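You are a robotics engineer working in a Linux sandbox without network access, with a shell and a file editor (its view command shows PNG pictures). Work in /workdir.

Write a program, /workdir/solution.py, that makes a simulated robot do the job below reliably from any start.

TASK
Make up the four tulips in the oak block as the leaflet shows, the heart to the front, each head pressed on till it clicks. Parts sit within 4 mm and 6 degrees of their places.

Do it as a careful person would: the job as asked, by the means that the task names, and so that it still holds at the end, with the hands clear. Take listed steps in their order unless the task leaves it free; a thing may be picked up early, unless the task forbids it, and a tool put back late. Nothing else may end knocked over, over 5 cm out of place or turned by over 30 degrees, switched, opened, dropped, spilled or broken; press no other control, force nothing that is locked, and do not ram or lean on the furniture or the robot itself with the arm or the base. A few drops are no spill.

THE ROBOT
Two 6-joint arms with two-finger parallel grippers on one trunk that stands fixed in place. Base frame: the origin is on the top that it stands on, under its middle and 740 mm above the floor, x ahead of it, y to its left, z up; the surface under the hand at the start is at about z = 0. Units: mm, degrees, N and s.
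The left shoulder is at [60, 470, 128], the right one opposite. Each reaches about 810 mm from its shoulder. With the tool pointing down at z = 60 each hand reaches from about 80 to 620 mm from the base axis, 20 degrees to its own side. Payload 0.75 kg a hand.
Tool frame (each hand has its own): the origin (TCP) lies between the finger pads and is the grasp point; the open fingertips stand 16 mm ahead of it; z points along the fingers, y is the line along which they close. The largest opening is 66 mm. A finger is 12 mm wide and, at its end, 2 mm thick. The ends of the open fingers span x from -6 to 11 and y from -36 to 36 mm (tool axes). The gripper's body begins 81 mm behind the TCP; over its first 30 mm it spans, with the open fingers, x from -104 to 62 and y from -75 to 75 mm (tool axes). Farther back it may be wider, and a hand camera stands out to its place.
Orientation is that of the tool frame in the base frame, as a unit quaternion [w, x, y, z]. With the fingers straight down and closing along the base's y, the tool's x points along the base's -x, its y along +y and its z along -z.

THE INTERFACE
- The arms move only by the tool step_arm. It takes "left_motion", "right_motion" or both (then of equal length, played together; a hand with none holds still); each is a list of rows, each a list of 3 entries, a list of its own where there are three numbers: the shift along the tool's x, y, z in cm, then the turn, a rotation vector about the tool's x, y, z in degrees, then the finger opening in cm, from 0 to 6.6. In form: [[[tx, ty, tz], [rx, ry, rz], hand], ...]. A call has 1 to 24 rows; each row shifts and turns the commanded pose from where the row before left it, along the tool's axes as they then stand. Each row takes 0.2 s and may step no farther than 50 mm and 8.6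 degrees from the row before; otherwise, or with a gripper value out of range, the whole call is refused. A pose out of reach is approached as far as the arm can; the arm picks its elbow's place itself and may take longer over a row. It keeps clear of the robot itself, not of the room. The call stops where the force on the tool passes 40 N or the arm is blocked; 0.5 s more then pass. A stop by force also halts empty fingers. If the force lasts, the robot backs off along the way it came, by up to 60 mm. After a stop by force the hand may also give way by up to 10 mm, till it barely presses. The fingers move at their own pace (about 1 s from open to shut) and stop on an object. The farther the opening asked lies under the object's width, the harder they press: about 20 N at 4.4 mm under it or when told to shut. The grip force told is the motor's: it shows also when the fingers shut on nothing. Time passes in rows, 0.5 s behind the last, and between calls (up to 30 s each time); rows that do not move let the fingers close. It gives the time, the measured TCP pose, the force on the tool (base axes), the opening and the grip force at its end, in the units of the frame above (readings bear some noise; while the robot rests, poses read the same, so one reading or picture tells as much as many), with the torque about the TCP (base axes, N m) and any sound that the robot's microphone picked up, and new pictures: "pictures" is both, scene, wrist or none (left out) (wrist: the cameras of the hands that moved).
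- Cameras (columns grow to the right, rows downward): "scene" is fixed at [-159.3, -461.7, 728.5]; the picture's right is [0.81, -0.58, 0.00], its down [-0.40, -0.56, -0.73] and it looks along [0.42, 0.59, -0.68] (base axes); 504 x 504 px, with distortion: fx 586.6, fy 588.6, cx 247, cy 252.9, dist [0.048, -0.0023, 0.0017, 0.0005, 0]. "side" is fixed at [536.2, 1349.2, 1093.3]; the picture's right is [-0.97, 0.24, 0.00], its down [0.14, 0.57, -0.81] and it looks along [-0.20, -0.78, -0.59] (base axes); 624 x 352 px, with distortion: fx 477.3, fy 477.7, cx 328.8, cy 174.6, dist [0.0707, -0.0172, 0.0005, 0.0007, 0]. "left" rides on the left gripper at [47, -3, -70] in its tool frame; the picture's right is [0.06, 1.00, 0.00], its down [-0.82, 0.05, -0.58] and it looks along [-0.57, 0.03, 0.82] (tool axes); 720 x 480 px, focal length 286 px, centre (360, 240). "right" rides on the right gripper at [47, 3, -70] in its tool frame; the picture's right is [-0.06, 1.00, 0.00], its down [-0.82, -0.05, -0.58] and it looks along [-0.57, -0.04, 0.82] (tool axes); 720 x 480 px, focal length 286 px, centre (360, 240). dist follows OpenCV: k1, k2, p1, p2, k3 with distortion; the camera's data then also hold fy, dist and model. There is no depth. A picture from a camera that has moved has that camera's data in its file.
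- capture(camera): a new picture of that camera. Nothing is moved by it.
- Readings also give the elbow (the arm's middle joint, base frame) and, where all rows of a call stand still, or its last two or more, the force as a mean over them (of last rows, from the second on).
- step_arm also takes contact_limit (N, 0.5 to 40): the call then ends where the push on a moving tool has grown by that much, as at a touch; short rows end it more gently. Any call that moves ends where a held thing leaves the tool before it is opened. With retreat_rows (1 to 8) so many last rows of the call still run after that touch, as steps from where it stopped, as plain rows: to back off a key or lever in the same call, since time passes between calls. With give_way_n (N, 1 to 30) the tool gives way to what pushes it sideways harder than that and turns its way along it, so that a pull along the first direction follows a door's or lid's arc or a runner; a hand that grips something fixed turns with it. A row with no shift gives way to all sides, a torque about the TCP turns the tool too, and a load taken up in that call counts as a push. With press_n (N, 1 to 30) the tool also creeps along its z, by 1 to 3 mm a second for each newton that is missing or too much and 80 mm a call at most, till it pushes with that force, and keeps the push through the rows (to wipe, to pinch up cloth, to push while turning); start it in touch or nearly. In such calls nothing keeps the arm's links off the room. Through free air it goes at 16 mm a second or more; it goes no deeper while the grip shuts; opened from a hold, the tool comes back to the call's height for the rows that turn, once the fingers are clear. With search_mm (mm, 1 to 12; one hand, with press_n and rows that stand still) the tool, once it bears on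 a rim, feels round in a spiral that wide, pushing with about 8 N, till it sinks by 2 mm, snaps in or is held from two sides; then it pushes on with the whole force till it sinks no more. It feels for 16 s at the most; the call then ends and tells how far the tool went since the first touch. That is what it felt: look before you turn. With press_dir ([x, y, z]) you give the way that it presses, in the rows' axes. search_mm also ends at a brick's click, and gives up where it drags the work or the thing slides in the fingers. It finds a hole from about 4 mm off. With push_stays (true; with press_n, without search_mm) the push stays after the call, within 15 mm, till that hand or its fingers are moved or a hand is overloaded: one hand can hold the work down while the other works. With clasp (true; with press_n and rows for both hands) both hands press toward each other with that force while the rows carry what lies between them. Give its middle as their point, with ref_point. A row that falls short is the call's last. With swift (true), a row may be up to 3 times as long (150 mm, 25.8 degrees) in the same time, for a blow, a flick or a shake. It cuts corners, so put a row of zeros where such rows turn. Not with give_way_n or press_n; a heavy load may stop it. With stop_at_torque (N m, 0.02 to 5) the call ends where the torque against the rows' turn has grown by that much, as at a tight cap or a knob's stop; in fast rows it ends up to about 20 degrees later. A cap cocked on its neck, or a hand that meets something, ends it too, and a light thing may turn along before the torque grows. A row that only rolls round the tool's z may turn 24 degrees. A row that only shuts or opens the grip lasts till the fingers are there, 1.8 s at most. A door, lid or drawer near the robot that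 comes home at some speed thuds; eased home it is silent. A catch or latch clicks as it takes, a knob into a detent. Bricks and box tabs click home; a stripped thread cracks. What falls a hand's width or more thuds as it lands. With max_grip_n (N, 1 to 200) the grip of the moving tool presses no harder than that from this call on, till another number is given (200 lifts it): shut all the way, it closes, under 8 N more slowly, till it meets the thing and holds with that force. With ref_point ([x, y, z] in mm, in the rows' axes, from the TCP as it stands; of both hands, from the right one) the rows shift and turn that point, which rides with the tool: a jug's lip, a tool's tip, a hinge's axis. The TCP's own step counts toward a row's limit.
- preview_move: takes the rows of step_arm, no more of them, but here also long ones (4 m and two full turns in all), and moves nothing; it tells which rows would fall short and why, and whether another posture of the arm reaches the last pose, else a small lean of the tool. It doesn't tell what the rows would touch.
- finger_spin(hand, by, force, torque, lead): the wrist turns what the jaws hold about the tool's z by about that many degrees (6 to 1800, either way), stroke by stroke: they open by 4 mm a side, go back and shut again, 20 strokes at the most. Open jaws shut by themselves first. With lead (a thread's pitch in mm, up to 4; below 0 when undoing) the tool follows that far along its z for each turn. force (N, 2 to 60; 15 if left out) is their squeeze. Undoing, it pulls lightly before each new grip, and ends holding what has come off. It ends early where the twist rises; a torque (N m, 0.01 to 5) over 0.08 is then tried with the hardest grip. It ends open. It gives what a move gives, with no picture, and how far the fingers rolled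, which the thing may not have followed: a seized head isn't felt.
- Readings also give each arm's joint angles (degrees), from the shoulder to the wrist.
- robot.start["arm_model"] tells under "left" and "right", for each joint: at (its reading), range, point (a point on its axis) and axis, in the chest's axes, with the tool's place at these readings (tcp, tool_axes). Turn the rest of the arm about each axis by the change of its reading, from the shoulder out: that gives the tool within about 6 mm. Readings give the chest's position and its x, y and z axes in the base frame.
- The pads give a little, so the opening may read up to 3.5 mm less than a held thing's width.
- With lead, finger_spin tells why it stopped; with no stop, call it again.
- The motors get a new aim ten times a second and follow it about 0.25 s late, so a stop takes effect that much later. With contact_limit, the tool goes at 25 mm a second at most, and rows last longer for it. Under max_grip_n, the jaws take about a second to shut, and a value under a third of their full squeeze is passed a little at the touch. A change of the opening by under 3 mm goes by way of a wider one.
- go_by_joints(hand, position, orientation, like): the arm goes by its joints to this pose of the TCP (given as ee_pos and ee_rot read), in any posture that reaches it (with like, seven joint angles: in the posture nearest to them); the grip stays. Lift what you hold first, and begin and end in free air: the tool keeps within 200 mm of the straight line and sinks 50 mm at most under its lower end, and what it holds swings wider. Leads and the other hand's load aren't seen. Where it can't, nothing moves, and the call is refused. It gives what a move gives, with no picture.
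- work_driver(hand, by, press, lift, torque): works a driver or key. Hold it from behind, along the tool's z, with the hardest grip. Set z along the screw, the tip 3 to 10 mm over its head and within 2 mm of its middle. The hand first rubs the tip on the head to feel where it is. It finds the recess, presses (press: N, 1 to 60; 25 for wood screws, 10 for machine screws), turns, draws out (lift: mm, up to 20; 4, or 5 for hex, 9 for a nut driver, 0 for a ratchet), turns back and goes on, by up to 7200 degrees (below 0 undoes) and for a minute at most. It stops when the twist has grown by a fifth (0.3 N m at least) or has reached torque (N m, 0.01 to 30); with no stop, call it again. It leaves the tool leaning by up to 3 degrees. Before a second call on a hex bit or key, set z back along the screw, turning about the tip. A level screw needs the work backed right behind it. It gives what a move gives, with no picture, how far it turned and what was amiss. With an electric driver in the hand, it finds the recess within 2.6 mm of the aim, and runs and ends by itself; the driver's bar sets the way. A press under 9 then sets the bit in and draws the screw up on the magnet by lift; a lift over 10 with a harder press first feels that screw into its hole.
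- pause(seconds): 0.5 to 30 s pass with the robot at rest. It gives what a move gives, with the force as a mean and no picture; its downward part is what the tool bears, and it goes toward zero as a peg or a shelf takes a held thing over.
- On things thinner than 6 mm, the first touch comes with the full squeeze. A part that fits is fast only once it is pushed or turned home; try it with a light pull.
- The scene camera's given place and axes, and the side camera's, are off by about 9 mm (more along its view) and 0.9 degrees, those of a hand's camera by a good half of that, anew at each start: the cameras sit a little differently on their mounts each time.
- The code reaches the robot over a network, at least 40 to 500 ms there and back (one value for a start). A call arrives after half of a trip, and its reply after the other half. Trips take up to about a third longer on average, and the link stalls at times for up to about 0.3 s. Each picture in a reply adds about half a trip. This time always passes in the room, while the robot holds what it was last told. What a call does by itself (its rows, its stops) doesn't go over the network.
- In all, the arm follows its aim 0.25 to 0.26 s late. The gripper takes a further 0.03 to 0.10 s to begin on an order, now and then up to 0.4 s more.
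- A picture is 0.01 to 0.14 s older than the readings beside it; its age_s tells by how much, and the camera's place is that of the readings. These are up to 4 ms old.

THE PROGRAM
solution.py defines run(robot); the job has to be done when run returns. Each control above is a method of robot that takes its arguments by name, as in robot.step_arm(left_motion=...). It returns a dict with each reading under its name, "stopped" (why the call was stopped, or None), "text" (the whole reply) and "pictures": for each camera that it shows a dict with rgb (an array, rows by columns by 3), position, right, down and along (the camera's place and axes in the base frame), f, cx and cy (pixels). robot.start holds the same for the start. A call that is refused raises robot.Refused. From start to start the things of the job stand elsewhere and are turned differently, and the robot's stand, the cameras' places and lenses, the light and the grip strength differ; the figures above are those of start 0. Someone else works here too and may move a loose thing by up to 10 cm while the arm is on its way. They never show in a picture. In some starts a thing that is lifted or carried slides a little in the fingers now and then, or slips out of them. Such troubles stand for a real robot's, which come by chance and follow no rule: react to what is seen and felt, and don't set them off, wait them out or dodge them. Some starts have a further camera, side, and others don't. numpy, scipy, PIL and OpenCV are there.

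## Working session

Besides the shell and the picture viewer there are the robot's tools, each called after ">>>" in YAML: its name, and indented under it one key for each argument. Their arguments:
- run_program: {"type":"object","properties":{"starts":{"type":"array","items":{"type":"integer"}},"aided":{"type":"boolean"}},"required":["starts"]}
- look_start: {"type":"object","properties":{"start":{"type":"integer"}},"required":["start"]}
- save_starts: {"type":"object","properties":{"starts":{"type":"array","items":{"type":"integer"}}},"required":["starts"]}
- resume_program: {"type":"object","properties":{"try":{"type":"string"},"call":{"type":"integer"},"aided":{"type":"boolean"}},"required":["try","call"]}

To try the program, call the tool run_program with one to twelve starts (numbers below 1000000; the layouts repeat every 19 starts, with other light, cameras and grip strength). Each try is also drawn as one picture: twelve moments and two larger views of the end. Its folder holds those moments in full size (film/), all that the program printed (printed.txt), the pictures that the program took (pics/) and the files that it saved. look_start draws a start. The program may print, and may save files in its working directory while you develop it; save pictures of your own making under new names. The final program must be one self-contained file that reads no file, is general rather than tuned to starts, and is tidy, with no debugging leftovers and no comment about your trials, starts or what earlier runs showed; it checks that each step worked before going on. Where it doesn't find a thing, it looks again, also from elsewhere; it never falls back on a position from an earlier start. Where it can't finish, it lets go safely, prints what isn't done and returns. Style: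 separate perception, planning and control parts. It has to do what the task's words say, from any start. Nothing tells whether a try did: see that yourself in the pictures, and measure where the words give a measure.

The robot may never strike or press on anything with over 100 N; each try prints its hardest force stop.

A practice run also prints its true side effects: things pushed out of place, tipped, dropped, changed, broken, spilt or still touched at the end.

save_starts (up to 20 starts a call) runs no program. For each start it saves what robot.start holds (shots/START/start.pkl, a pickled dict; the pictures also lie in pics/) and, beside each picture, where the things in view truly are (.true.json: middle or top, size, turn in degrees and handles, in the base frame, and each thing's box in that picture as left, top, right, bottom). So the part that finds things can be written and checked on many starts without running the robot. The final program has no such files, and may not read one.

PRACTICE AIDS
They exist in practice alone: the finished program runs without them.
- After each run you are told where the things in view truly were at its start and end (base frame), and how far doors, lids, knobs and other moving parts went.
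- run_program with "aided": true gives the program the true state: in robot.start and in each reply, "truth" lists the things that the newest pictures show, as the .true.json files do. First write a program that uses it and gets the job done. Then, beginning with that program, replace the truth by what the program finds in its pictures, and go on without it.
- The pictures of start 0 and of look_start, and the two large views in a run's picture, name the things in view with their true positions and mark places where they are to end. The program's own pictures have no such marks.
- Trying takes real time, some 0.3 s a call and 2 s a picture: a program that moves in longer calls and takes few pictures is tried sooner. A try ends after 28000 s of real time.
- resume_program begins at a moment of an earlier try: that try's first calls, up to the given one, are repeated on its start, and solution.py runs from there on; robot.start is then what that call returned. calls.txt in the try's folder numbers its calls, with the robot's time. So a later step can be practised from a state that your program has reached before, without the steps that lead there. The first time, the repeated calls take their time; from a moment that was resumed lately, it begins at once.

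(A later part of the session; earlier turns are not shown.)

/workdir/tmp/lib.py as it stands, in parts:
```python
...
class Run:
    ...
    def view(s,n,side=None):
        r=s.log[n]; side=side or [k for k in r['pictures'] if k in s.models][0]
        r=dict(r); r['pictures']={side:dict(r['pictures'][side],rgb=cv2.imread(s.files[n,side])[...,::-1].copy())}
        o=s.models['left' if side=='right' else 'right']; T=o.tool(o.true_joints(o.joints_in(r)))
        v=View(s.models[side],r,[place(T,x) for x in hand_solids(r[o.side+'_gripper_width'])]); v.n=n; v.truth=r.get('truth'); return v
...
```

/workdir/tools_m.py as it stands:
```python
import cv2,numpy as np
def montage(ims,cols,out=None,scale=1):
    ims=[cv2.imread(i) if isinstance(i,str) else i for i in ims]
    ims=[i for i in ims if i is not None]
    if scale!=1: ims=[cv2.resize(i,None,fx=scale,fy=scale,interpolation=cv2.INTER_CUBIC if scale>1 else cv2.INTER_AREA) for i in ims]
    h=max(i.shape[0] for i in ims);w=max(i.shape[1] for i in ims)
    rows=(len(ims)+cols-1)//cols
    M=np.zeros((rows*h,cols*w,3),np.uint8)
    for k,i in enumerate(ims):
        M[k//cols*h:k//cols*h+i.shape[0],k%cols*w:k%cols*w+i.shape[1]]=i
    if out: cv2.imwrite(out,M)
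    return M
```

```bash
cd /workdir/tmp; cat > a1.py <<'E'
from lib import *
R=Run('021_start10')
for n in R.notes:
    if 153<=n[0]<=182 and n[1] in('follow',) and n[2]=='left':
        r=R.log[n[0]]
        print(n[0],'goal',n[3],'miss',(n[4]-n[3]),'F',r['left_force'])
print(R.log[165]['text'][:900])
E
python3 a1.py; sed -n 1,366p ../w/s0_geometry.py | sed -n '95,366p'
```

```text
153 goal [  21.62   11.2   124.01   65.72   71.91 -127.  ] miss [ 0.06  0.42 -0.11 -0.12  0.17 -0.1 ] F [-1.7, 2.2, -1.7]
156 goal [  21.62   13.28  124.6    66.57   70.89 -129.61] miss [ 0.07  0.17 -0.38 -0.08  0.19  0.41] F [0.1, -0.1, -1.9]
158 goal [  21.71   15.17  125.04   67.92   70.44 -132.27] miss [ 0.02  0.01 -0.02  0.17 -0.11 -0.23] F [-0.5, 0.0, -1.6]
159 goal [  21.73   15.18  125.02   67.89   70.41 -132.23] miss [ 0.02  0.   -0.02 -0.17  0.01 -0.17] F [0.7, -0.1, -1.2]
161 goal [  21.74   15.74  124.99   67.61   69.51 -133.74] miss [ 0.04 -0.13 -0.02  0.    0.37  0.04] F [0.5, 1.0, 0.8]
162 goal [  21.78   15.61  124.97   67.48   69.43 -133.54] miss [ 0.11 -0.02  0.02  0.03  0.26  0.04] F [2.2, 0.4, 1.1]
163 goal [  21.83   15.59  124.99   67.45   69.32 -133.51] miss [ 0.16 -0.   -0.    0.05  0.27  0.11] F [0.5, 2.2, 3.8]
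164 goal [  21.83   15.59  124.98   67.45   69.32 -133.51] miss [ 0.16 -0.03  0.08  0.07  0.18  0.21] F [-0.8, -0.4, 2.4]
166 goal [  21.47   15.56  125.06   68.18   69.97 -134.53] miss [ 0.26 -0.06  0.03 -0.37 -0.17  0.03] F [1.9, -0.1, 0.5]
167 goal [  21.49   15.51  125.09   68.16   69.88 -134.49] miss [ 0.14 -0.03  0.08 -0.14 -0.07 -0.21] F [1.8, -0.2, 0.6]
168 goal [  21.48   15.48  125.18   68.27   69.84 -134.59] miss [ 0.09  0.    0.1   0.04 -0.04 -0.01] F [3.0, -1.4, 1.0]
169 goal [  21.44   15.48  125.27   68.43   69.83 -134.76] miss [-0.3   0.01 -0.01  0.19 -0.23 -0.14] F [-1.6, -0.6, -1.2]
171 goal [  21.14   15.49  125.26   68.65   70.72 -134.3 ] miss [-0.13 -0.01  0.04  0.25 -0.5  -0.4 ] F [0.2, -0.3, 0.6]
172 goal [  21.01   15.73  125.3    68.93   71.   -134.7 ] miss [-0.18  0.17 -0.01  0.08 -0.09 -0.1 ] F [-3.0, 1.0, -1.2]
173 goal [  21.62   14.78  125.29   67.92   69.63 -133.24] miss [-0.15 -0.1  -0.    0.08 -0.03  0.24] F [-1.9, 0.7, -0.1]
174 goal [  21.68   14.68  125.28   67.81   69.5  -133.08] miss [-0.25 -0.01 -0.01 -0.09  0.12 -0.12] F [-0.5, -0.8, -0.7]
176 goal [  21.44   16.23  125.22   68.38   69.62 -134.64] miss [-0.03 -0.51 -0.02  0.32  0.27  0.14] F [0.2, 1.4, 4.2]
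177 goal [  21.76   15.71  125.2    67.81   68.91 -133.83] miss [-0.15 -0.21 -0.09  0.58  0.59  0.13] F [-0.2, 1.2, 6.7]
178 goal [  21.61   16.02  125.12   67.98   69.33 -134.14] miss [ 0.08 -0.54 -0.01  0.42  0.18  0.04] F [-0.2, 2.8, 9.0]
179 goal [  21.69   15.9   125.1    67.83   69.16 -133.93] miss [ 0.02 -0.44 -0.01  0.58  0.26  0.13] F [-6.1, 2.9, 11.3]
181 goal [  21.73   15.89  125.02   67.57   69.07 -133.88] miss [ 0.09 -0.5  -0.08  0.52  0.25 -0.12] F [0.3, -0.6, 14.0]
182 goal [  21.82   15.81  124.93   67.34   68.95 -133.6 ] miss [ 0.08 -0.43 -0.15  0.47  0.36  0.1 ] F [-2.3, 1.6, 15.0]
time_s: 560.0
left_ee_pos: [289.5, 190.9, 69.8]
left_ee_rot: [0.251, 0.715, 0.487, -0.434]
left_force: [-0.1, -0.2, 1.0]
left_mean force: [-0.36, 0.41, 1.91]
left_wrist_torque: [-0.19, 0.32, -0.15]
left_gripper_width: 4.5
left_finger_force: 22.7
left_joint angles: [22.0, 15.6, 0.0, 125.1, 67.5, 69.5, -133.3]
left_elbow: [186.9, 419.4, 402.8]
right_ee_pos: [239.9, 164.5, 108.7]
right_ee_rot: [0.406, -0.191, 0.891, 0.068]
right_force: [0.7, 4.7, -0.2]
right_mean force: [0.08, 4.13, -0.02]
right_wrist_torque: [-0.02, 0.0, -0.08]
right_gripper_width: 66.0
right_finger_force: 0.0
right_joint angles: [86.0, 55.5, 0.0, 36.0, -46.0, 70.0, 70.9]
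right_elbow: [80.5, -190.2, 248.9]
left joints allow a turn about the tool's z of: [40.0, -300.0]
right joints allow a turn about the tool's z of: [100.0, -240.0]
chest position: [-0.2, -0.1, 128.2]
chest axes: [[1.0, 0.0, 0.0], [0.0, 1.0, 0.0], [0.0, 0.0


def flat_frame(x, y, yaw, z=0.0):
    return frame(turn(Z * yaw), (x, y, z))


def screw(six):
    return frame(turn(six[:3]), six[3:6])


def inverse(pose):
    return frame(pose[:3, :3].T, -pose[:3, 3] @ pose[:3, :3])


def place(pose, points):
    return np.asarray(points, float) @ pose[:3, :3].T + pose[:3, 3]


def shifted(pose, shift):
    return frame(pose[:3, :3], pose[:3, 3] + shift)


def between(a, b, share):
    """The pose that lies the given share of the way from a to b."""
    axes = a[:3, :3] @ turn(turn_vector(a[:3, :3].T @ b[:3, :3]) * share)
    return frame(axes, a[:3, 3] + (b[:3, 3] - a[:3, 3]) * share)


def along(a, b, spacing):
    return np.linspace(a, b, int(length(np.subtract(b, a)) / spacing) + 2)


def hand_axes(azimuth, pitch, roll=0.0):
    """Tool axes with the fingers raised by pitch from straight down, toward the azimuth."""
    return turn(Z * azimuth) @ turn(Y * (180.0 - pitch)) @ turn(Z * roll)


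def solve(misfit, start, spread, robust=True, rounds=4):
    """Least squares with a prior of the given spread around zero; returns values and misfit."""
    values, spread = np.array(start, float), np.asarray(spread, float)
    for _ in range(rounds):
        errors = misfit(values)
        slopes = np.array([(misfit(values + step) - errors) / 1e-3 for step in np.diag(spread * 1e-3)]).T
        step = np.zeros(len(values))
        for _ in range(4 if robust else 1):
            weights = 1.0 / (1.0 + (errors + slopes @ step) ** 2 / 4.0) if robust else np.ones(len(errors))
            weighted = slopes.T * weights
            step = -np.linalg.solve(weighted @ slopes + np.eye(len(values)), weighted @ errors + values / spread)
        values += step * spread
    return values, misfit(values)


def box_corners(xs, ys, zs):
    return np.array(list(itertools.product(xs, ys, zs)), float)


def lathe(*profile):
    """A round solid about the z axis, from pairs of height and radius."""
    return np.array([heading(angle) * radius + Z * height for height, radius in profile for angle in range(0, 360, 15)])


def balls(points, radius):
    points = np.atleast_2d(points)
    return np.c_[points, np.broadcast_to(radius, len(points))]


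def place_balls(pose, some):
    return np.c_[place(pose, some[:, :3]), some[:, 3]]


def rectangle(half_x, half_y, height=0.0):
    return np.array([(x * half_x, y * half_y, height) for x, y in ((1, 1), (-1, 1), (-1, -1), (1, -1))], float)


def rim_of(corners, spacing):
    """Points along the sides of a polygon, and the direction of the side at each."""
    sides = [(along(a, b, spacing)[1:-1], unit(b - a)) for a, b in zip(corners, np.roll(corners, -1, 0))]
    return (np.vstack([points for points, _ in sides]),
            np.vstack([np.tile(direction, (len(points), 1)) for points, direction in sides]))


NO_BALLS = np.zeros((0, 4))

# The peg board and the stems' rest, with x along the rows of pegs and along the stems.
BOARD_HALF, BOARD_TOP, PEG_TOP = (125.0, 62.0), 10.0, 26.0
PEGS = box_corners((-99, -33, 33, 99), (-33, 33), [BOARD_TOP])
REST_HALF, REST_PLATE, REST_RAILS, REST_STEMS, REST_TOP = (45.0, 75.0), 6.0, 40.0, 21.0, 23.0
# The leaflet leans back from its foot, toward +x.
LEAFLET_HALF, LEAFLET_HEIGHT, LEAFLET_DEPTH, LEAFLET_LEAN = 210.0, 297.0, 193.0, 27.0

# A leaf stands on the origin and leans toward +x. Its blade: height, then x and y of rim, rib and rim.
COLLAR_RADIUS, COLLAR_HEIGHT = 6.8, 18.0
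# The collar has eight flats, with a corner under the blade.
COLLAR_FLATS = 45.0
BLADE = np.array([[10, 6.0, -3.4, 7.4, -0.2, 6.3, 3.8], [19, 6.6, -5.0, 9.0, -0.2, 6.3, 5.1],
                  [28, 7.2, -7.7, 10.7, -0.2, 6.9, 7.6], [39, 8.2, -10.1, 13.2, -0.2, 8.8, 9.2],
                  [50, 11.9, -11.6, 16.6, -0.3, 11.0, 10.0], [60, 17.7, -11.8, 20.6, -0.4, 12.9, 9.5],
                  [69, 22.3, -10.5, 24.4, -0.5, 16.9, 8.2], [76, 26.0, -7.0, 27.4, -0.5, 23.1, 5.3],
                  [82, 29.8, -0.6, 29.9, -0.5, 29.8, -0.4]])
BLADE_SECTIONS = np.array([[(*row[k:k + 2], row[0]) for k in (1, 3, 5)] for row in BLADE])
LEAF_SOLIDS = [lathe((0, 6.6), (1, COLLAR_RADIUS), (15.6, COLLAR_RADIUS), (COLLAR_HEIGHT, 5.7))] + [
    np.vstack(pair) for pair in zip(BLADE_SECTIONS, BLADE_SECTIONS[1:])]

STEM_RADIUS, PIN_RADIUS, PIN_LENGTH = 3.0, 2.15, 6.0
HEAD_RADIUS, SOCKET_RADIUS, SOCKET_HEIGHT, HEAD_MIDDLE = 17.0, 5.5, 7.0, 29.0
# Heights and radii of a head's petals, and the tilt at which a head lies on them.
BULB = np.array([(6, 6), (8, 11), (14, 15), (23, HEAD_RADIUS), (34, HEAD_RADIUS), (46, 14.5), (56, 10)], float)
HEAD_LYING = 98.0


class Part:
    """A loose part. Its frame has the origin in the middle of its foot and z along its axis.

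    solids make up its outline, probes are balls that touch that outline from within, and bulk is
    balls that hold all of it. width is what the fingers span. Its pose is None while it is in a
    hand or nobody knows where it is.
    """

    def __init__(self, name, colour, width, solids, probes, bulk):
        self.name, self.colour, self.width = name, colour, width
        self.solids, self.probes, self.bulk = solids, probes, bulk
        self.pose = None
        self.last_seen = np.array([300.0, 0.0, 0.0])
        # A fitted part is secured once it has clicked (a head) or the fingers have squared it (a leaf).
        self.fitted = self.secured = False


class Stem(Part):
    def __init__(self, size):
        self.size, self.shoulder = size, size - PIN_LENGTH
        solid = lathe((0, 2.4), (0.8, STEM_RADIUS), (self.shoulder, STEM_RADIUS))
        super().__init__(f"{size:.0f} mm stem", "green", 2 * STEM_RADIUS, [solid],
                         balls(along(Z * 3, Z * (self.shoulder - 3), 9), STEM_RADIUS),
                         balls(along(Z * 2, Z * (size - 2), 5), 3.5))


class Leaf(Part):
    def __init__(self, number):
        collar = balls([Z * 6.5, Z * 11.5], COLLAR_RADIUS)
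        rims = BLADE_SECTIONS[2:, ::2].reshape(-1, 3)
        blade = np.vstack([BLADE_SECTIONS[1:], (BLADE_SECTIONS[1:-1] + BLADE_SECTIONS[2:]) / 2]).reshape(-1, 3)
        super().__init__(f"leaf {number}", "green", 2 * COLLAR_RADIUS, LEAF_SOLIDS,
                         np.vstack([collar] * 3 + [balls(rims, 0.0)]),
                         np.vstack([collar + (0, 0, 0, 0.7), balls(blade, 1.5)]))


def leaf_direction(pose):
    return bearing(np.cross(pose[:3, 1], Z))


class Head(Part):
    def __init__(self, colour):
        socket = lathe((0, SOCKET_RADIUS), (SOCKET_HEIGHT, SOCKET_RADIUS))
        probes = np.array([(0, 0, HEAD_MIDDLE, HEAD_RADIUS), (0, 0, 4, 4), (0, 0, 22, 16), (0, 0, 43, 13.5)], float)
        super().__init__(f"{colour} head", colour, 2 * HEAD_RADIUS, [socket, lathe(*BULB)], probes, probes + (0, 0, 0, 1.5))


# The hand as convex solids in the tool frame. A finger is given for the +y side, shut.
FINGER_SOLIDS = (
    np.vstack([box_corners((-2.5, 8), (0, 2), [16]), box_corners((-19, 20), (3, 21), [-36])]),
    np.vstack([box_corners((-19, 24), (3, 42), [-36]), box_corners((-30, 30), (6, 42), [-81])]),
)
BODY_SOLIDS = (
    box_corners((-35, 35), (-75, 75), (-81, -111)),
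    np.vstack([box_corners([-104], (-24, 24), (-92, -112)), box_corners([-62], (-24, 24), [-81]),
               box_corners([-35], (-24, 24), (-81, -140)), box_corners([-85], (-24, 24), [-135])]),
    box_corners((35, 63), (-18, 18), (-62, -111)),
    box_corners((-36, 36), (-42, 42), (-111, -205)),
)
FINGER_EDGES = np.array([[[8.3, 1.6, 15.8], [14.0, 14.3, -12.7]],
                         [[4.7, 0.0, 15.9], [-0.9, -0.1, 15.8]],
                         [[-1.6, -0.1, 15.7], [-16.6, 4.1, -25.2]]])
WIDE_OPEN = 66.0
PAD_MIDDLE, FINGER_TIPS = 2.7, 16.0


def hand_solids(opening):
    fingers = [(solid + Y * opening / 2) * (1, side, 1) for side in (1, -1) for solid in FINGER_SOLIDS]
    return fingers + list(BODY_SOLIDS)


class ArmModel:
    """One arm's kinematics, with what calibration has learnt about its joints and its camera.

    "Read" joint angles are those of the motors; "true" ones say where the links really are.
    """

    UPPER, KINK, FORE, HAND = math.hypot(300.0, 59.55), math.atan2(59.55, 300.0), 300.0, 199.7
    # Wrist and elbow stay bent: the controller loses track of an arm in which either is straight.
    LOW = np.array([-168.0, -98.0, 35.0, -164.0, 21.0, -164.0])
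    HIGH = np.array([168.0, 64.0, 168.0, 164.0, 118.0, 164.0])
    # Plans keep within those limits; corrections may use this much more.
    SPARE = np.array([2.0, 5.0, 10.0, 8.0, 10.0, 8.0])
    # Joint offsets, sag under gravity, the base's shift, the camera's turn and shift.
    ERROR_SPREAD = np.r_[[1.0] * 3, [2.2] * 3, 0.2, 0.2, 0.5, 0.5, [1.0] * 3, [0.4] * 3, [4.0] * 3]

    def __init__(self, side, start):
        self.side = side
        self.mirror = -1.0 if side == "left" else 1.0
        told = start["arm_model"][side]
        self.shoulder = np.array(told["point"][1]) + np.round(start["chest position"])
        self.start_joints = np.delete(told["at"], 2)
        picture = start["pictures"][side]
        u, _, v = np.linalg.svd(np.column_stack([picture[axis] for axis in ("right", "down", "along")]))
        self.told_mount = inverse(self.chain(self.start_joints)[0]) @ frame(u @ v, picture["position"])
        self.errors = np.zeros(len(self.ERROR_SPREAD))

    def chain(self, joints):
        """The tool's pose and, for each joint, a point on its axis and that axis."""
        spin = self.mirror * Z
        waist = turn(spin * joints[0])
        elbow = self.shoulder + waist @ turn(Y * joints[1]) @ (59.55, 0.0, 300.0)
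        forearm = waist @ turn(Y * (joints[1] + joints[2]))
        wrist = elbow + forearm[:, 2] * self.FORE
        rolled = forearm @ turn(spin * joints[3])
        tool = rolled @ turn(Y * joints[4]) @ turn(spin * joints[5])
        points = np.array([self.shoulder, self.shoulder, elbow, wrist, wrist, wrist])
        axes = np.array([spin, waist[:, 1], waist[:, 1], forearm @ spin, rolled[:, 1], tool @ spin])
        return frame(tool, wrist + tool[:, 2] * self.HAND), points, axes

    def rates(self, joints, point=(0.0, 0.0, 0.0)):
        """How far a point of the tool frame moves for one degree of each joint (3 x 6)."""
        tool, points, axes = self.chain(joints)
        return np.radians(np.cross(axes, place(tool, point) - points)).T

    def loads(self, joints):
        """The torques of gravity on the joints, in N m."""
        tool, points, axes = self.chain(joints)
        hand = np.cross(axes[1:5], place(tool, (-15.0, 0.0, -130.0)) - points[1:5])[:, 2] * 0.008
        forearm = np.cross(axes[1:3], (points[2] + points[3]) / 2 - points[1:3])[:, 2] * 0.009
        return np.r_[0.0, hand[:2] + forearm, hand[2:], 0.0]

    def joint_errors(self, joints):
        return self.errors[:6] - self.loads(joints) * np.r_[0.0, self.errors[6:10], 0.0]

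    @property
    def mount(self):
        """The camera's true pose in the tool frame."""
        return self.told_mount @ screw(self.errors[13:19])

    def true_joints(self, read):
        return read + self.joint_errors(read)

    def read_joints(self, true):
        return true - self.joint_errors(true - self.errors[:6])

    def tool(self, true):
        return shifted(self.chain(true)[0], self.errors[10:13])

    def reach(self, tool, spare=0.0):
        """The true joint angles that put the tool at this pose, or None."""
        wrist = tool[:3, 3] - tool[:3, 2] * self.HAND - self.shoulder - self.errors[10:13]
        cosine = (wrist @ wrist - self.UPPER ** 2 - self.FORE ** 2) / (2 * self.UPPER * self.FORE)
        if abs(cosine) > 1.0:
            return None
        bend = math.acos(cosine)
        waist = math.atan2(wrist[1], wrist[0])
        upper = (math.atan2(math.hypot(wrist[0], wrist[1]), wrist[2])
                 - math.atan2(self.FORE * math.sin(bend), self.UPPER + self.FORE * cosine))
        rest = (turn(Z * math.degrees(waist)) @ turn(Y * math.degrees(upper + bend))).T @ tool[:3, :3]
        joints = np.degrees([self.mirror * waist, upper - self.KINK, bend + self.KINK,
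                             self.mirror * math.atan2(rest[1, 2], rest[0, 2]),
                             math.acos(np.clip(rest[2, 2], -1.0, 1.0)),
                             self.mirror * math.atan2(rest[2, 1], -rest[2, 0])])
        return joints if (joints > self.LOW - spare).all() and (joints < self.HIGH + spare).all() else None

    def joints_in(self, reply):
        """The read joint angles of a reply, sharpened by its finer reading of the tool's place."""
        joints = np.delete(reply[self.side + "_joint angles"], 2)
        rates = self.rates(joints)
        gap = reply[self.side + "_ee_pos"] - self.chain(joints)[0][:3, 3]
        return joints + rates.T @ np.linalg.solve(rates @ rates.T + np.eye(3) * 20.0, gap)
```

```bash
cd /workdir/tmp; cat > a2.py <<'E'
from lib import *
R=Run('021_start10')
ims=[]
for n,k in [(157,'left'),(157,'right'),(185,'left'),(185,'right')]:
    v=R.view(n,k); ims.append(v.rgb[::-1,::-1,::-1].copy())
cv2.imwrite('o.png',np.vstack([np.hstack(ims[:2]),np.hstack(ims[2:])]))
for n in (145,157,185,230,240,287):
    print(n,[(t['name'][:9],t['centre'],t['yaw'],t['tilt']) for t in R.log[n].get('truth') or [] if 'stem' in t['name']])
E
python3 a2.py
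```

```text
145 [('short ste', [333.0, 261.0, 21.0], -89.0, 90), ('longest s', [331.0, 341.0, 21.0], -89.0, 90), ('long stem', [331.0, 381.0, 21.0], -89.0, 90), ('shortest ', [332.0, 301.0, 21.0], -89.0, 90), ('stem rest', [329.0, 321.0, 12.0], -89.0, 0)]
157 [('short ste', [291.0, 182.0, 138.0], 172.0, 1), ('longest s', [331.0, 341.0, 21.0], -89.0, 90), ('long stem', [331.0, 381.0, 21.0], -89.0, 90), ('shortest ', [332.0, 301.0, 21.0], -89.0, 90), ('stem rest', [329.0, 321.0, 12.0], -89.0, 0)]
185 [('short ste', [290.0, 180.0, 124.0], 172.0, 3), ('longest s', [331.0, 341.0, 21.0], -89.0, 90), ('long stem', [331.0, 381.0, 21.0], -89.0, 90), ('shortest ', [332.0, 301.0, 21.0], -89.0, 90), ('stem rest', [329.0, 321.0, 12.0], -89.0, 0)]
230 [('short ste', [290.0, 184.0, 126.0], 171.0, 2), ('longest s', [331.0, 341.0, 21.0], -89.0, 90), ('long stem', [331.0, 381.0, 21.0], -89.0, 90), ('shortest ', [332.0, 301.0, 21.0], -89.0, 90), ('stem rest', [329.0, 321.0, 12.0], -89.0, 0)]
240 [('short ste', [337.0, 261.0, 21.0], -89.0, 90), ('longest s', [331.0, 341.0, 21.0], -89.0, 90), ('long stem', [331.0, 381.0, 21.0], -89.0, 90), ('shortest ', [332.0, 301.0, 21.0], -89.0, 90), ('stem rest', [329.0, 321.0, 12.0], -89.0, 0)]
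287 [('short ste', [337.0, 261.0, 21.0], -89.0, 90), ('longest s', [331.0, 341.0, 21.0], -89.0, 90), ('long stem', [331.0, 381.0, 21.0], -89.0, 90), ('shortest ', [332.0, 301.0, 21.0], -89.0, 90), ('stem rest', [329.0, 321.0, 12.0], -89.0, 0)]
```

View /workdir/tmp/o.png

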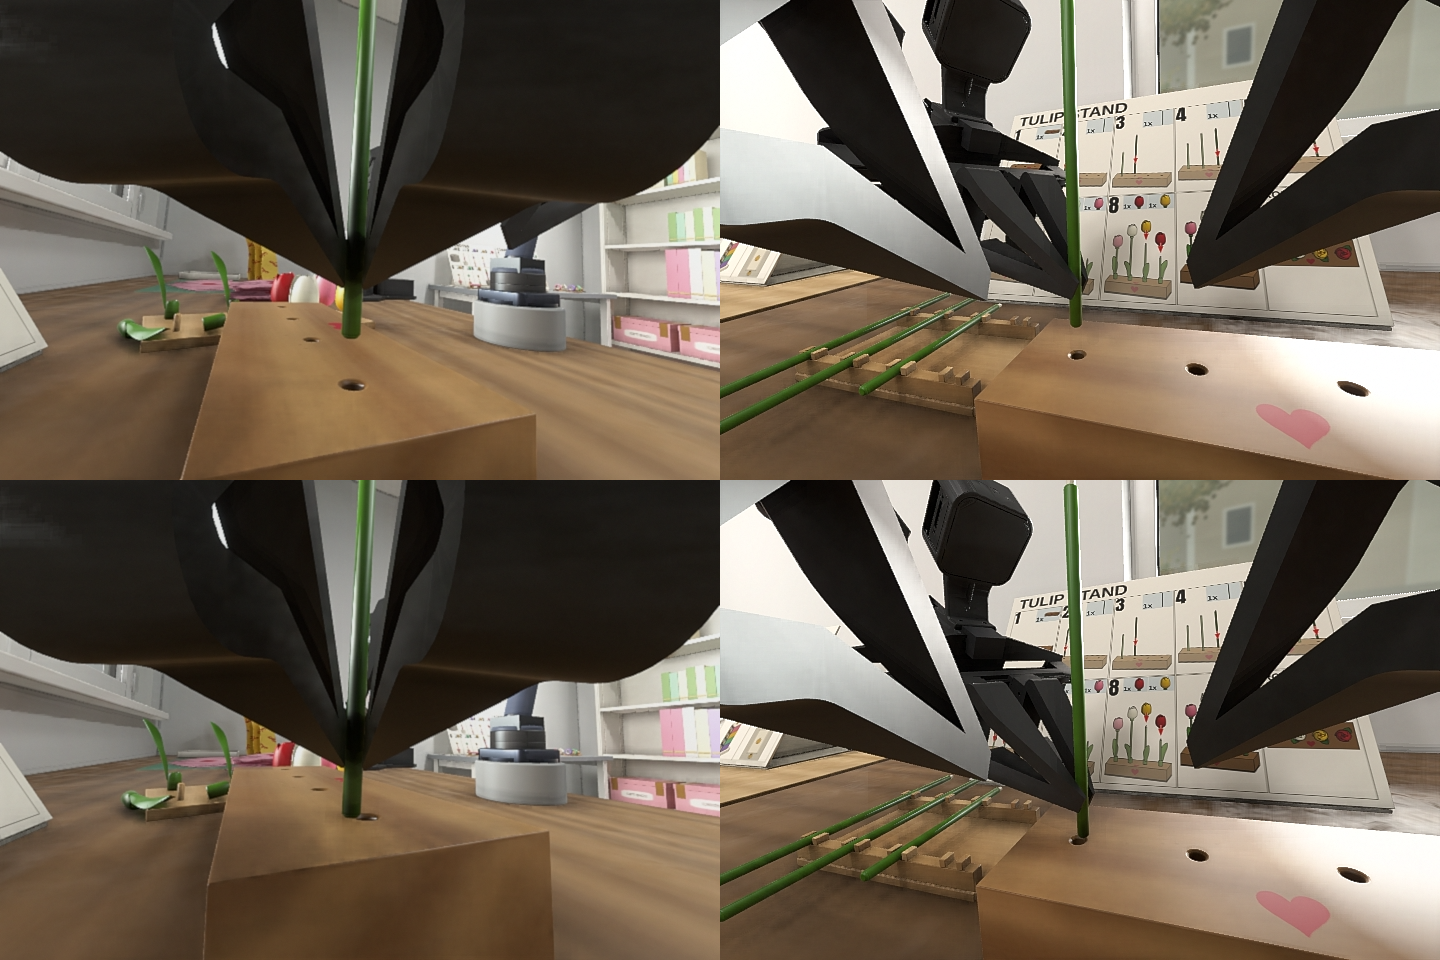

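```bash
cd /workdir; sed -n 330,606p w/s2_parts.py
```

```text
    # These poses stretch the z axis to reach from one end to the other.
    poses = np.tile(np.eye(4), (len(firsts), 1, 1))
    poses[:, :3, 2], poses[:, :3, 3] = lasts - firsts, firsts
    rarity = np.minimum(np.abs(lasts - firsts)[:, 2] / 40, 0.35) + 0.1 * ~np.isin(firsts[:, 2].round(), (3, REST_STEMS))
    best = (silhouettes.costs(poses, balls(np.linspace(0.05 * Z, 0.95 * Z, 14), STEM_RADIUS)) + rarity).argmin()
    return frame(turn_onto(Z, lasts[best] - firsts[best]), (firsts[best] + lasts[best]) / 2), length(lasts[best] - firsts[best])


def find_stems(views, stems):
    """The fits of those of these stems that lie in the pictures."""
    found, silhouettes = {}, Silhouettes(views)
    for view, distances in zip(views, silhouettes.maps):
        for ends in green_lines(view, distances):
            line, size = lift_line(silhouettes, view, ends)
            if not 60 < size < 260 or any(length(place(inverse(fit.pose) @ line, np.outer((-25, 25), Z))[:, :2]).max() < 5 for fit in found.values()):
                continue
            back = frame(origin=-Z * 0.4 * size)
            guess, _ = silhouettes.improve(line @ back, Stem(0.8 * size).probes, [0.7, 0.7, 0.01, 0.7, 0.7, 0.01], line)
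            line = fit_sides(views, guess, 0.0, 0.8 * size, [0.3, 0.3, 0.01, 0.4, 0.4, 0.01], (4, 2)).pose @ inverse(back)
            traces = [trace for trace in (trace_stem(other, line) for other in views) if trace]
            if not traces:
                continue
            first, last, (white_first, white_last) = (np.median(some, 0) for some in zip(*traces))
            stem = min(stems, key=lambda stem: abs(stem.shoulder - (last - first)))
            if abs(stem.shoulder - (last - first)) < 8 and abs(white_first - white_last) > 12:
                pose = line @ frame(turn(X * (0 if white_last > white_first else 180)), Z * (first + last) / 2)
                fit = fit_part(views, stem, pose @ frame(origin=-Z * stem.shoulder / 2), [0.1, 0.1, 0.01, 0.3, 0.3, 2], (3, 2))
                if fit.support > (found[stem].support if stem in found else 0.4) and seen_twice(fit):
                    found[stem] = fit
    return found


def on_the_table(stem, pose):
    """Sets a stem that was seen about level with the table down on it."""
    ends = place(pose, [Z * 0.0, Z * stem.shoulder])
    if ends[:, 2].max() > STEM_RADIUS + 4.0:
        return pose
    return frame(turn_onto(pose[:3, 2], pose[:3, 2] * (1, 1, 0)) @ pose[:3, :3], (*ends[0, :2], STEM_RADIUS))


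def rim_contrast(views, images, corners, poses, band):
    """For a polygon at each of these poses, how much higher the images are just inside its rim than outside."""
    points, directions = rim_of(corners, 28.0)
    inward = np.cross(unit(np.cross(corners[1] - corners[0], corners[2] - corners[1])), directions)
    inner, outer = (np.einsum("nij,kj->nki", poses[:, :3, :3], points + inward * side) + poses[:, None, :3, 3]
                    for side in (band, -band))
    total, count = 0.0, 1.0
    for view, image in zip(views, images):
        image = np.where(view.open, image, np.nan)
        contrast = view.pick(image, view.project(inner)) - view.pick(image, view.project(outer))
        total, count = total + np.clip(np.nan_to_num(contrast), -1, 1), count + np.isfinite(contrast)
    return (total / count).mean(1)


def find_leaflet(views):
    """The pose of the leaflet's foot, or None."""
    sheet = rectangle(LEAFLET_HEIGHT / 2, LEAFLET_HALF) + X * LEAFLET_HEIGHT / 2
    sheet = place(frame(turn(Y * (LEAFLET_LEAN - 90.0))), sheet)
    images = [paleness(view.colour) for view in views]
    guess, spans = flat_frame(490, 80, 0), (12.0, 100.0, 220.0)
    for band in (12.0, 5.0, 2.0):
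        steps = np.array([band / 4.5, band, band])
        grid = box_corners(*(np.arange(-span, span + 0.1, step) for span, step in zip(spans, steps)))
        poses = guess @ screws(np.pad(grid, ((0, 0), (2, 1))))
        scores = rim_contrast(views, images, sheet, poses, band)
        guess, spans = poses[scores.argmax()], steps * 1.6
    return guess if scores.max() > 0.04 else None


def find_board(views, feet):
    """The peg board's pose, from the feet of parts of which some stand on its pegs; or None."""
    poses, matches = [], []
    for (a, b), (c, d) in itertools.product(itertools.combinations(feet, 2), itertools.permutations(PEGS, 2)):
        yaw = wrap(bearing(b - a) - bearing(d - c))
        if abs(length((b - a)[:2]) - length(d - c)) < 4 and abs(yaw) <= 90:
            pose = flat_frame(0, 0, yaw)
            pose[:3, 3] = (a + b) / 2 - place(pose, (c + d) / 2)
            pose[2, 3] = np.clip(np.median(feet[:, 2]) - BOARD_TOP, -3, 3)
            gaps = length((place(pose, PEGS)[:, None] - feet)[..., :2]).min(0)
            poses.append(pose)
            matches.append(np.clip(1.0 - gaps / 8.0, 0, 1).sum())
    if not poses:
        return None
    images = [3.0 * np.log(view.colour[..., 0] + 20.0) for view in views]
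    scores = rim_contrast(views, images, rectangle(*BOARD_HALF, BOARD_TOP), np.array(poses), 5.0)
    return poses[(scores + 0.15 * np.array(matches)).argmax()]


# =============================================================================================
# Perception: a part in the hand, and the place that it is to go on
# =============================================================================================

def triangulate(views, pixels):
    """The point that the pictures show at these pixels. Their cameras are then made to agree on it."""
    across = [np.eye(3) - np.outer(ray, ray) for ray in (view.rays(pixel) for view, pixel in zip(views, pixels))]
    point = np.linalg.solve(sum(across), sum(some @ view.eye for some, view in zip(across, views)))
    point = point - across[0] @ (point - views[0].eye)
    for view, pixel in zip(views[1:], pixels[1:]):
        view.align(point, pixel)
    return point


def hole_pixel(view, guess):
    """The middle of the hole that shows near a point of the block's top, or None."""
    steps = np.arange(-16.0, 16.1, 0.2)
    pixels = view.project(guess + box_corners(steps, steps, [0.0]).reshape(len(steps), len(steps), 3))
    colours = view.sample(view.colour, pixels)
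    hidden = cv2.dilate((is_green(colours) | ~view.pick(view.open, pixels)).astype(np.uint8), np.ones((7, 7), np.uint8)) > 0
    wood = cv2.medianBlur(colours.astype(np.uint8), 81)
    shades = np.log((colours + 15.0) / (wood + 15.0)) * ~hidden[..., None]
    dark = np.clip(-shades[..., :2].mean(-1), 0, 0.4)
    spots = (cv2.GaussianBlur(dark, (0, 0), 11) - cv2.GaussianBlur(dark, (0, 0), 32))[22:-22, 22:-22]
    if spots.max() < 0.025:
        return None
    # Light may fall on the hole's wall, so its extent is that of all that differs from the wood.
    offsets = np.dstack(np.indices(dark.shape)) - 22 - np.unravel_index(spots.argmax(), spots.shape)
    differs = np.where(hidden, 0.4, np.clip(np.abs(shades).max(-1) / spots.max() * 1.2, 0, 1)).astype(np.float32)
    disc = np.clip(4.6 - length(np.dstack(np.meshgrid(steps, steps))), 0, 0.6).astype(np.float32)
    scores = cv2.filter2D(differs, -1, disc) * (length(offsets) < 13)
    pixel = pixels.reshape(-1, 2)[scores.argmax()]
    return pixel if view.shows(view.on_level(pixel, guess[2]) + lathe((0, 3.0))).all() else None


def holes_agree(views, holes):
    """Whether most of these holes that lie in the pictures are seen at their places."""
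    sights = [(view, hole, hole_pixel(view, hole)) for view in views for hole in holes if view.shows(hole + lathe((0, 8.0))).all()]
    gaps = [99.0 if pixel is None else length(view.on_level(pixel, hole[2]) - hole) for view, hole, pixel in sights]
    note("holes", np.array(gaps))
    return 2 * sum(gap < 5.5 for gap in gaps) > len(gaps) - (not gaps)


def find_hole(views, guess):
    """A frame at the mouth of a hole, with z up; None unless all pictures show it."""
    pixels = [hole_pixel(view, guess[:3, 3]) for view in views]
    if any(pixel is None for pixel in pixels):
        return None
    return frame(origin=triangulate(views, pixels))


def green_end(view, pose, reach):
    """The pixel where a stem ends that lies below this frame's origin, along its z; or None."""
    stations = np.arange(-reach - 4.0, reach + 4.0, 0.1)
    points = place(pose, stations[:, None] * Z)
    sideways = unit(np.cross(pose[:3, 2], pose[:3, 3] - view.eye))
    colours = sum(view.sample(view.colour, view.project(points + sideways * k)) for k in (-0.8, 0.0, 0.8)) / 3
    green = np.clip(greenness(colours) / 0.06, 0, 1)
    best = np.argmax(np.cumsum(green - 0.5)[40:-25]) + 40
    if green[best - 40:best].mean() < 0.7 or green[best:best + 25].mean() > 0.4 or not view.shows(points[best - 20:best + 20]).all():
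        return None
    # Seen from above, the foot of the pin hides the middle of the stem's end.
    elevation = math.radians(90.0 - angle_between(pose[:3, 2], view.eye - points[best]))
    return view.project(points[best] + pose[:3, 2] * PIN_RADIUS * math.tan(elevation))


def find_shoulder(views, stem):
    """A frame on the line of a standing stem's upper part, about where its pin begins; or None."""
    piece = Stem(50.0)
    pose = stem.pose @ frame(origin=Z * (stem.size - piece.size))
    pivot = pose @ frame(origin=Z * (piece.shoulder - 12.0))
    pose, _ = Silhouettes(views).improve(pose, piece.probes[:-1], [0.7, 0.7, 0.01, 3.5, 3.5, 0.01], pivot)
    fit = fit_sides(views, pose, 5.0, piece.shoulder - 4.0, [1, 1, 0.01, 2, 2, 0.01])
    return fit.pose @ frame(origin=Z * piece.shoulder) if fit.support > 0.35 else None


def find_stem_top(views, stem):
    """A frame at the tip of a standing stem's pin, with z along the stem; or None."""
    shoulder = find_shoulder(views, stem)
    pixels = [None if shoulder is None else green_end(view, shoulder, 6.0) for view in views]
    if any(pixel is None for pixel in pixels):
        return None
    return frame(shoulder[:3, :3], triangulate(views, pixels)) @ frame(origin=Z * PIN_LENGTH)


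def stem_excess(view, stem):
    """How much higher a stem stands in its hole than it should; None if its end isn't seen."""
    shoulder = find_shoulder([view], stem)
    pixel = None if shoulder is None else green_end(view, shoulder @ frame(origin=Z * 12), 19.0)
    if pixel is None:
        return None
    heights = np.arange(-12.0, 36.0, 0.2)
    return heights[length(view.project(place(shoulder, heights[:, None] * Z)) - pixel).argmin()]


def fit_sides(views, pose, low, high, spread, reaches=(6, 3, 2)):
    """Fits the two sides of a stem between two heights."""

    def observe(pose, reach):
        marks, sought = [], 0
        for view in views:
            sideways = unit(np.cross(Z, place(inverse(pose), view.eye)))
            spine = along(Z * low, Z * high, 1.5)
            points = np.vstack([spine + sideways * STEM_RADIUS, spine - sideways * STEM_RADIUS])
            outward = unit(view.project(place(pose, points)) - view.project(place(pose, points * Z)))
            normals = line_normals(view, pose, points, Z)
            normals *= np.sign((normals * outward).sum(1))[:, None]
            seen = view.shows(place(pose, points))
            sought += seen.sum()
            if seen.any():
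                marks.append(find_edges(view, pose, points[seen], normals[seen], reach, green_edge))
        return marks, sought

    return fit_pose(pose, observe, spread, reaches, pose @ frame(origin=Z * (low + high) / 2))


def slipped(pose, pads, turns, slides):
    """The poses that a part may have after it has turned and slid between the pads."""
    return pads @ screws(np.insert(box_corners(turns, slides, slides), [0, 1, 2], 0.0, axis=1)) @ inverse(pads) @ pose


def find_held(views, part, guess, pads, play):
    """Fits a part that sits between the pads, which are at the origin of that frame (tool axes).

    play tells how far it is likely to be from the guess: 1 after a grasp, less where it was seen a moment ago.
    """
    if isinstance(part, Head):
        fits = (fit_part(views, part, pose, np.array([0.7, 1.5, 0.7, 2.5, 1.0, 2.5]) * play, (12, 6, 3, 2), pads)
                for pose in [guess, *slipped(guess, pads, [0], range(-12, 13, 4))])
        near = next(fits)
        far = near if near.support > 0.58 else max(fits, key=lambda fit: fit.support)
        return far if far.support > near.support + 0.1 else near
    silhouettes, probes, spread = Silhouettes(views), part.probes, np.array([1.5, 6.0, 1.5, 3.0, 1.0, 3.0])
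    if isinstance(part, Leaf):
        spread[2], spins = 8.0, (-12, 0, 12)
    else:
        # These probes lie just outside the stem, beyond its foot.
        probes, spins = np.vstack([probes, balls([-Z * 5, -Z * 7, -Z * 9], (-1, -2, -3))]), [0]
    poses = np.vstack([slipped(guess @ flat_frame(0, 0, spin), pads, range(-180, 180, 4), range(-12, 13, 3)) for spin in spins])
    near, cost = silhouettes.improve(guess, probes, spread * play, pads)
    far, far_cost = min((silhouettes.improve(poses[k], probes, spread, pads)
                         for k in spread_out(poses[:, :3, 2], silhouettes.costs(poses, probes), 0.3, 3, 9.0)), key=lambda pair: pair[1])
    return fit_part(views, part, far if far_cost < cost - 0.15 else near, np.maximum(spread * play, 1.0), (12, 6, 3, 2), pads)


def find_again(view, part):
    """Fits a part to one close picture, which tells little about how far off it is."""
    middle = place(part.pose, part.probes[0, :3])
    pivot = frame(turn_onto(Z, middle - view.eye), middle)
    guess = part.pose
    if part.colour == "green":
        guess, _ = Silhouettes([view]).improve(guess, part.probes, [0.3, 0.3, 1, 3, 3, 0.01], pivot)
    return fit_part([view], part, guess, [0.2, 0.2, 1, 3, 3, 0.05], (8, 4, 2), pivot)


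def fit_closely(views, part, pose, spread):
    """Fits a part to close pictures, whose cameras are then made to agree on its place."""
    fit = fit_part(views, part, pose, spread, (8, 5))
    for _ in range(2):
        middle = fit.pose @ frame(origin=part.probes[:, :3].mean(0))
        for view in views:
            alone = fit_part([view], part, fit.pose, [0.01, 0.01, 0.01, 1, 1, 1], (4, 2), middle).pose
            view.align(middle[:3, 3], view.project(place(alone, part.probes[:, :3].mean(0))))
        fit = fit_part(views, part, fit.pose, spread, (4, 2, 2), middle)
    return fit


def find_lean(views, stem):
    """The pose of a stem that stands in its hole, from its sides over the leaf's collar; or None."""
    above = stem.probes[stem.probes[:, 2] > HOLE_DEPTH + COLLAR_HEIGHT + 5]
    guess, _ = Silhouettes(views).improve(stem.pose, above, [1.2, 1.2, 0.01, 1, 1, 0.01], stem.pose @ frame(origin=Z * HOLE_DEPTH / 2))
    fit = fit_sides(views, guess, HOLE_DEPTH + COLLAR_HEIGHT + 2, stem.shoulder - 3, [1, 1, 0.01, 2, 2, 0.01])
    axis = fit.pose[:3, 2] + unit(place(fit.pose, Z * stem.shoulder) - stem.pose[:3, 3])
    return frame(turn_onto(Z, axis), stem.pose[:3, 3]) if fit.support > 0.3 and seen_twice(fit) else None


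def find_threaded_leaf(views, hole, highest):
    """Fits the leaf that is on the stem in this hole, at whatever height and heading; or None."""
    leaf, silhouettes = Leaf(0), Silhouettes(views)
    grid = box_corners(np.arange(0.0, highest, 4.0), range(0, 360, 8), [0.0])
    guesses = np.array([hole @ flat_frame(0, 0, yaw, height) @ frame(turn(Y * 3)) for height, yaw, _ in grid])
    costs = silhouettes.costs(guesses, leaf.probes[6:]) + 0.3 * (grid[:, 0] > 0)
    tips = guesses[:, :3, 3] + 30 * guesses[:, :3, 0]
    fits = []
    for guess in guesses[spread_out(tips, costs, 16.0, 3, 4.0)]:
        guess, _ = silhouettes.improve(guess, leaf.probes, [1.5, 1.5, 6, 1.5, 1.5, 1])
        fits.append(fit_part(views, leaf, guess, [2, 2, 8, 2, 2, 1.5], (8, 5, 3)))
    fit = fits and fit_closely(views, leaf, max(fits, key=lambda fit: fit.support).pose, [2, 2, 8, 2, 2, 1.5])
    return fit if fit and fit.support > 0.4 else None
```

```bash
cd /workdir; sed -n 1,175p w/s1_camera.py; cat tmp/h1.py
```

```text
# =============================================================================================
# Perception: pictures, outlines and calibration
# =============================================================================================

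# Points of a thing, the pixels where they were seen, and the direction in which each is telling.
Marks = namedtuple("Marks", "view points pixels normals")
Fit = namedtuple("Fit", "pose marks support")


class View:
    """One picture of a hand's camera, with the joint angles that it was taken at."""

    def __init__(self, model, reply, others=()):
        picture = reply["pictures"][model.side]
        self.model = model
        self.joints = model.joints_in(reply)
        self.opening = reply[model.side + "_gripper_width"]
        self.focal = picture["f"]
        self.centre = np.array([picture["cx"], picture["cy"]]) - 0.5
        self.rgb = np.asarray(picture["rgb"])
        self.others = others
        self.update()

    def update(self):
        """Takes the camera's pose from the arm's present calibration."""
        self.tool = self.model.tool(self.model.true_joints(self.joints))
        self.camera = self.tool @ self.model.mount
        self._open = None

    def align(self, point, pixel):
        """Turns the camera's pose so that the point shows at this pixel."""
        self.camera = frame(turn_onto(self.rays(pixel), point - self.eye) @ self.camera[:3, :3], self.eye)

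    @property
    def eye(self):
        return self.camera[:3, 3]

    @property
    @functools.lru_cache(8)
    def colour(self):
        return cv2.GaussianBlur(self.rgb.astype(np.float32), (0, 0), 0.7)

    def project(self, points):
        local = (np.asarray(points, float) - self.eye) @ self.camera[:3, :3]
        return local[..., :2] / np.maximum(local[..., 2:], 1.0) * self.focal + self.centre

    def rays(self, pixels):
        flat = (np.asarray(pixels, float) - self.centre) / self.focal
        return unit(np.concatenate([flat, np.ones_like(flat[..., :1])], -1)) @ self.camera[:3, :3].T

    def on_level(self, pixels, height):
        rays = self.rays(pixels)
        return self.eye + rays * (height - self.eye[2]) / np.minimum(rays[..., 2:], -1e-3)

    def scale(self, point):
        """Pixels to the millimetre at a point."""
        return self.focal / max((point - self.eye) @ self.camera[:3, 2], 1.0)

    def sample(self, image, pixels):
        """The image's values at the pixels, interpolated."""
        where = [pixels[..., 1], pixels[..., 0]]
        if image.ndim == 2:
            return map_coordinates(image, where, order=1, mode="nearest")
        return np.stack([map_coordinates(image[..., k], where, order=1, mode="nearest") for k in range(3)], -1)

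    def cover(self, solids):
        """The mask of the pixels that these convex solids hide."""
        mask = np.zeros(self.rgb.shape[:2], np.uint8)
        for solid in solids:
            if ((solid - self.eye) @ self.camera[:3, 2]).max() > 5.0:
                pixels = np.clip(self.project(solid), -5000, 5000).astype(np.int32)
                cv2.fillConvexPoly(mask, cv2.convexHull(pixels), 1)
        return mask

    @property
    def open(self):
        """The mask of the pixels that no finger hides."""
        if self._open is None:
            fingers = [place(self.tool, solid) for solid in hand_solids(self.opening)[:4]]
            hidden = cv2.dilate(self.cover(fingers + list(self.others)), np.ones((5, 5), np.uint8))
            self._open = np.pad(hidden[3:-3, 3:-3] == 0, 3)
        return self._open

    def pick(self, image, pixels):
        """The image's values at the nearest pixels; the rim's values stand for what lies beyond."""
        columns = np.clip(np.rint(pixels[..., 0]), 0, image.shape[1] - 1).astype(int)
        rows = np.clip(np.rint(pixels[..., 1]), 0, image.shape[0] - 1).astype(int)
        return image[rows, columns]

    def shows(self, points):
        return self.pick(self.open, self.project(points))


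def greenness(colour):
    """About 0.1 to 0.5 on the green parts, and below zero on wood, petals and paper."""
    red, green, blue = np.moveaxis(colour, -1, 0)
    return (green - np.maximum(0.9 * red, 1.15 * blue)) / (green + 20.0) - np.clip((red - 170.0) / 600.0, 0, 1)


def find_edges(view, pose, points, outward, reach, gate=None):
    """Looks for the outline near points of a thing, along the given directions in the picture.

    gate(inside, outside) weighs a step by the colours on its two sides.
    """
    pixels = view.project(place(pose, points))
    offsets = np.arange(-reach - 2.5, reach + 2.6, 0.5)
    line = pixels[:, None] + offsets[None, :, None] * outward[:, None]
    across = (outward[:, ::-1] * (1, -1))[:, None]
    colours = sum(view.sample(view.colour, line + across * k) for k in (-1, 0, 1)) / 3
    steps = length(colours[:, 5:-3] - colours[:, 3:-5])
    scores = steps / (colours[:, 4:-4].mean(-1) + 40.0)
    if gate is not None:
        scores = scores * gate(colours[:, :-8], colours[:, 8:])
    peaks = (steps[:, 1:-1] >= steps[:, :-2]) & (steps[:, 1:-1] >= steps[:, 2:])
    scores = scores[:, 1:-1] * peaks
    best = (scores / (1.0 + (offsets[5:-5] / (reach + 1.0)) ** 2)).argmax(1)
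    rows = np.arange(len(points))
    before, top, after = (steps[rows, best + k] for k in range(3))
    found = offsets[best + 5] + 0.25 * np.clip((before - after) / (before - 2 * top + after - 1e-6), -2, 2)
    good = scores[rows, best] > 0.025
    return Marks(view, points[good], (pixels + found[:, None] * outward)[good], outward[good])


def line_normals(view, pose, points, directions):
    """Unit normals, in the picture, of lines through points of a thing."""
    tangents = unit(view.project(place(pose, points + directions)) - view.project(place(pose, points)))
    return tangents[:, ::-1] * (1, -1)


def point_marks(view, points, pixels):
    count = len(points)
    return Marks(view, np.repeat(points, 2, 0), np.repeat(pixels, 2, 0), np.tile(np.eye(2), (count, 1)))


def mark_errors(marks, pose):
    return ((marks.view.project(place(pose, marks.points)) - marks.pixels) * marks.normals).sum(1)


def fit_pose(pose, observe, spread, reaches, pivot=None):
    """Moves a thing's pose until its outline lies on the edges in the pictures.

    observe(pose, reach) returns the marks and how many were looked for. spread tells how far the
    pose may be off, as turns and shifts in the axes of the pivot.
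    """
    pivot = pose if pivot is None else pivot
    rest, change = inverse(pivot) @ pose, np.zeros(6)
    for reach in reaches:
        marks, sought = observe(pivot @ screw(change) @ rest, reach)
        if not sum(len(m.points) for m in marks):
            return Fit(pose, [], 0.0)

        def misfit(values):
            moved = pivot @ screw(values) @ rest
            return np.concatenate([mark_errors(m, moved) for m in marks]) / max(0.5, reach / 5)

        change, _ = solve(misfit, change, spread, rounds=2)
    pose = pivot @ screw(change) @ rest
    kept = [(m, np.abs(mark_errors(m, pose)) < 1.2) for m in marks]
    marks = [Marks(m.view, m.points[k], m.pixels[k], m.normals[k]) for m, k in kept]
    return Fit(pose, marks, sum(len(m.points) for m in marks) / max(sought, 1))


def finger_marks(opening):
    """Points on the fingers' outline, and its direction at each, in the tool frame."""
    points, directions = [], []
    for (a, b), count in zip(FINGER_EDGES, (12, 4, 16)):
        for side in (1, -1):
            points.append((np.linspace(a, b, count) + Y * opening / 2) * (1, side, 1))
            directions.append(np.tile(unit(b - a) * (1, side, 1), (count, 1)))
    return np.vstack(points), np.vstack(directions)


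def find_fingers(views):
from lib import *
# in-hand fits from wrong guesses
for d in ('020_start5','020_start23','020_start28','020_start31'):
    R=Run(d); notes=R.notes; done=0
    for i,n in enumerate(notes):
        if n[1]!='way': continue
        g=[m for m in notes[:i] if m[1]=='grasp'][-1][2][0]; side,name,gr=g[1],g[2],Grasp(*g[3])
        h=next((m for m in notes[i:] if m[1]=='held'),None)
        if h is None or (h[0],side) not in R.files or h[0]-n[0]>12: continue
        part=Stem(float(name[:3])) if 'stem' in name else Leaf(0) if 'leaf' in name else Head(name.split()[0])
        other='left' if side=='right' else 'right'; V=[R.view(h[0],side),R.view(h[0],other)]
        tool=V[0].tool; pads=tool@frame(origin=(PAD_MIDDLE,0,7)); guess=tool@inverse(hand_on(gr)); out=[]; t0=time.time()
        for ang,sl in ((0,0),(0,8),(0,-8),(13,0),(-25,4),(62,0),(-100,-5)) if part.colour=='green' else ((0,0),(0,4),(0,-6),(0,9),(15,0)):
            g2=pads@screw(np.array([0,ang,0,sl,0,0.]))@inverse(pads)@guess
            f=find_held(V,part,g2,pads,1.0)
            if ang==0 and sl==0: ref=f.pose; ch=inverse(pads)@f.pose@inverse(guess)@pads; out.append('%.2f %s'%(f.support,turn_vector(ch).round(0)))
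            else: out.append('%.2f/%.1f/%.1f'%(f.support,length(f.pose[:3,3]-ref[:3,3]),angle_between(f.pose[:3,2],ref[:3,2])))
        print(d[4:],h[0],name,*out,'%.1fs'%(time.time()-t0),flush=True)
```

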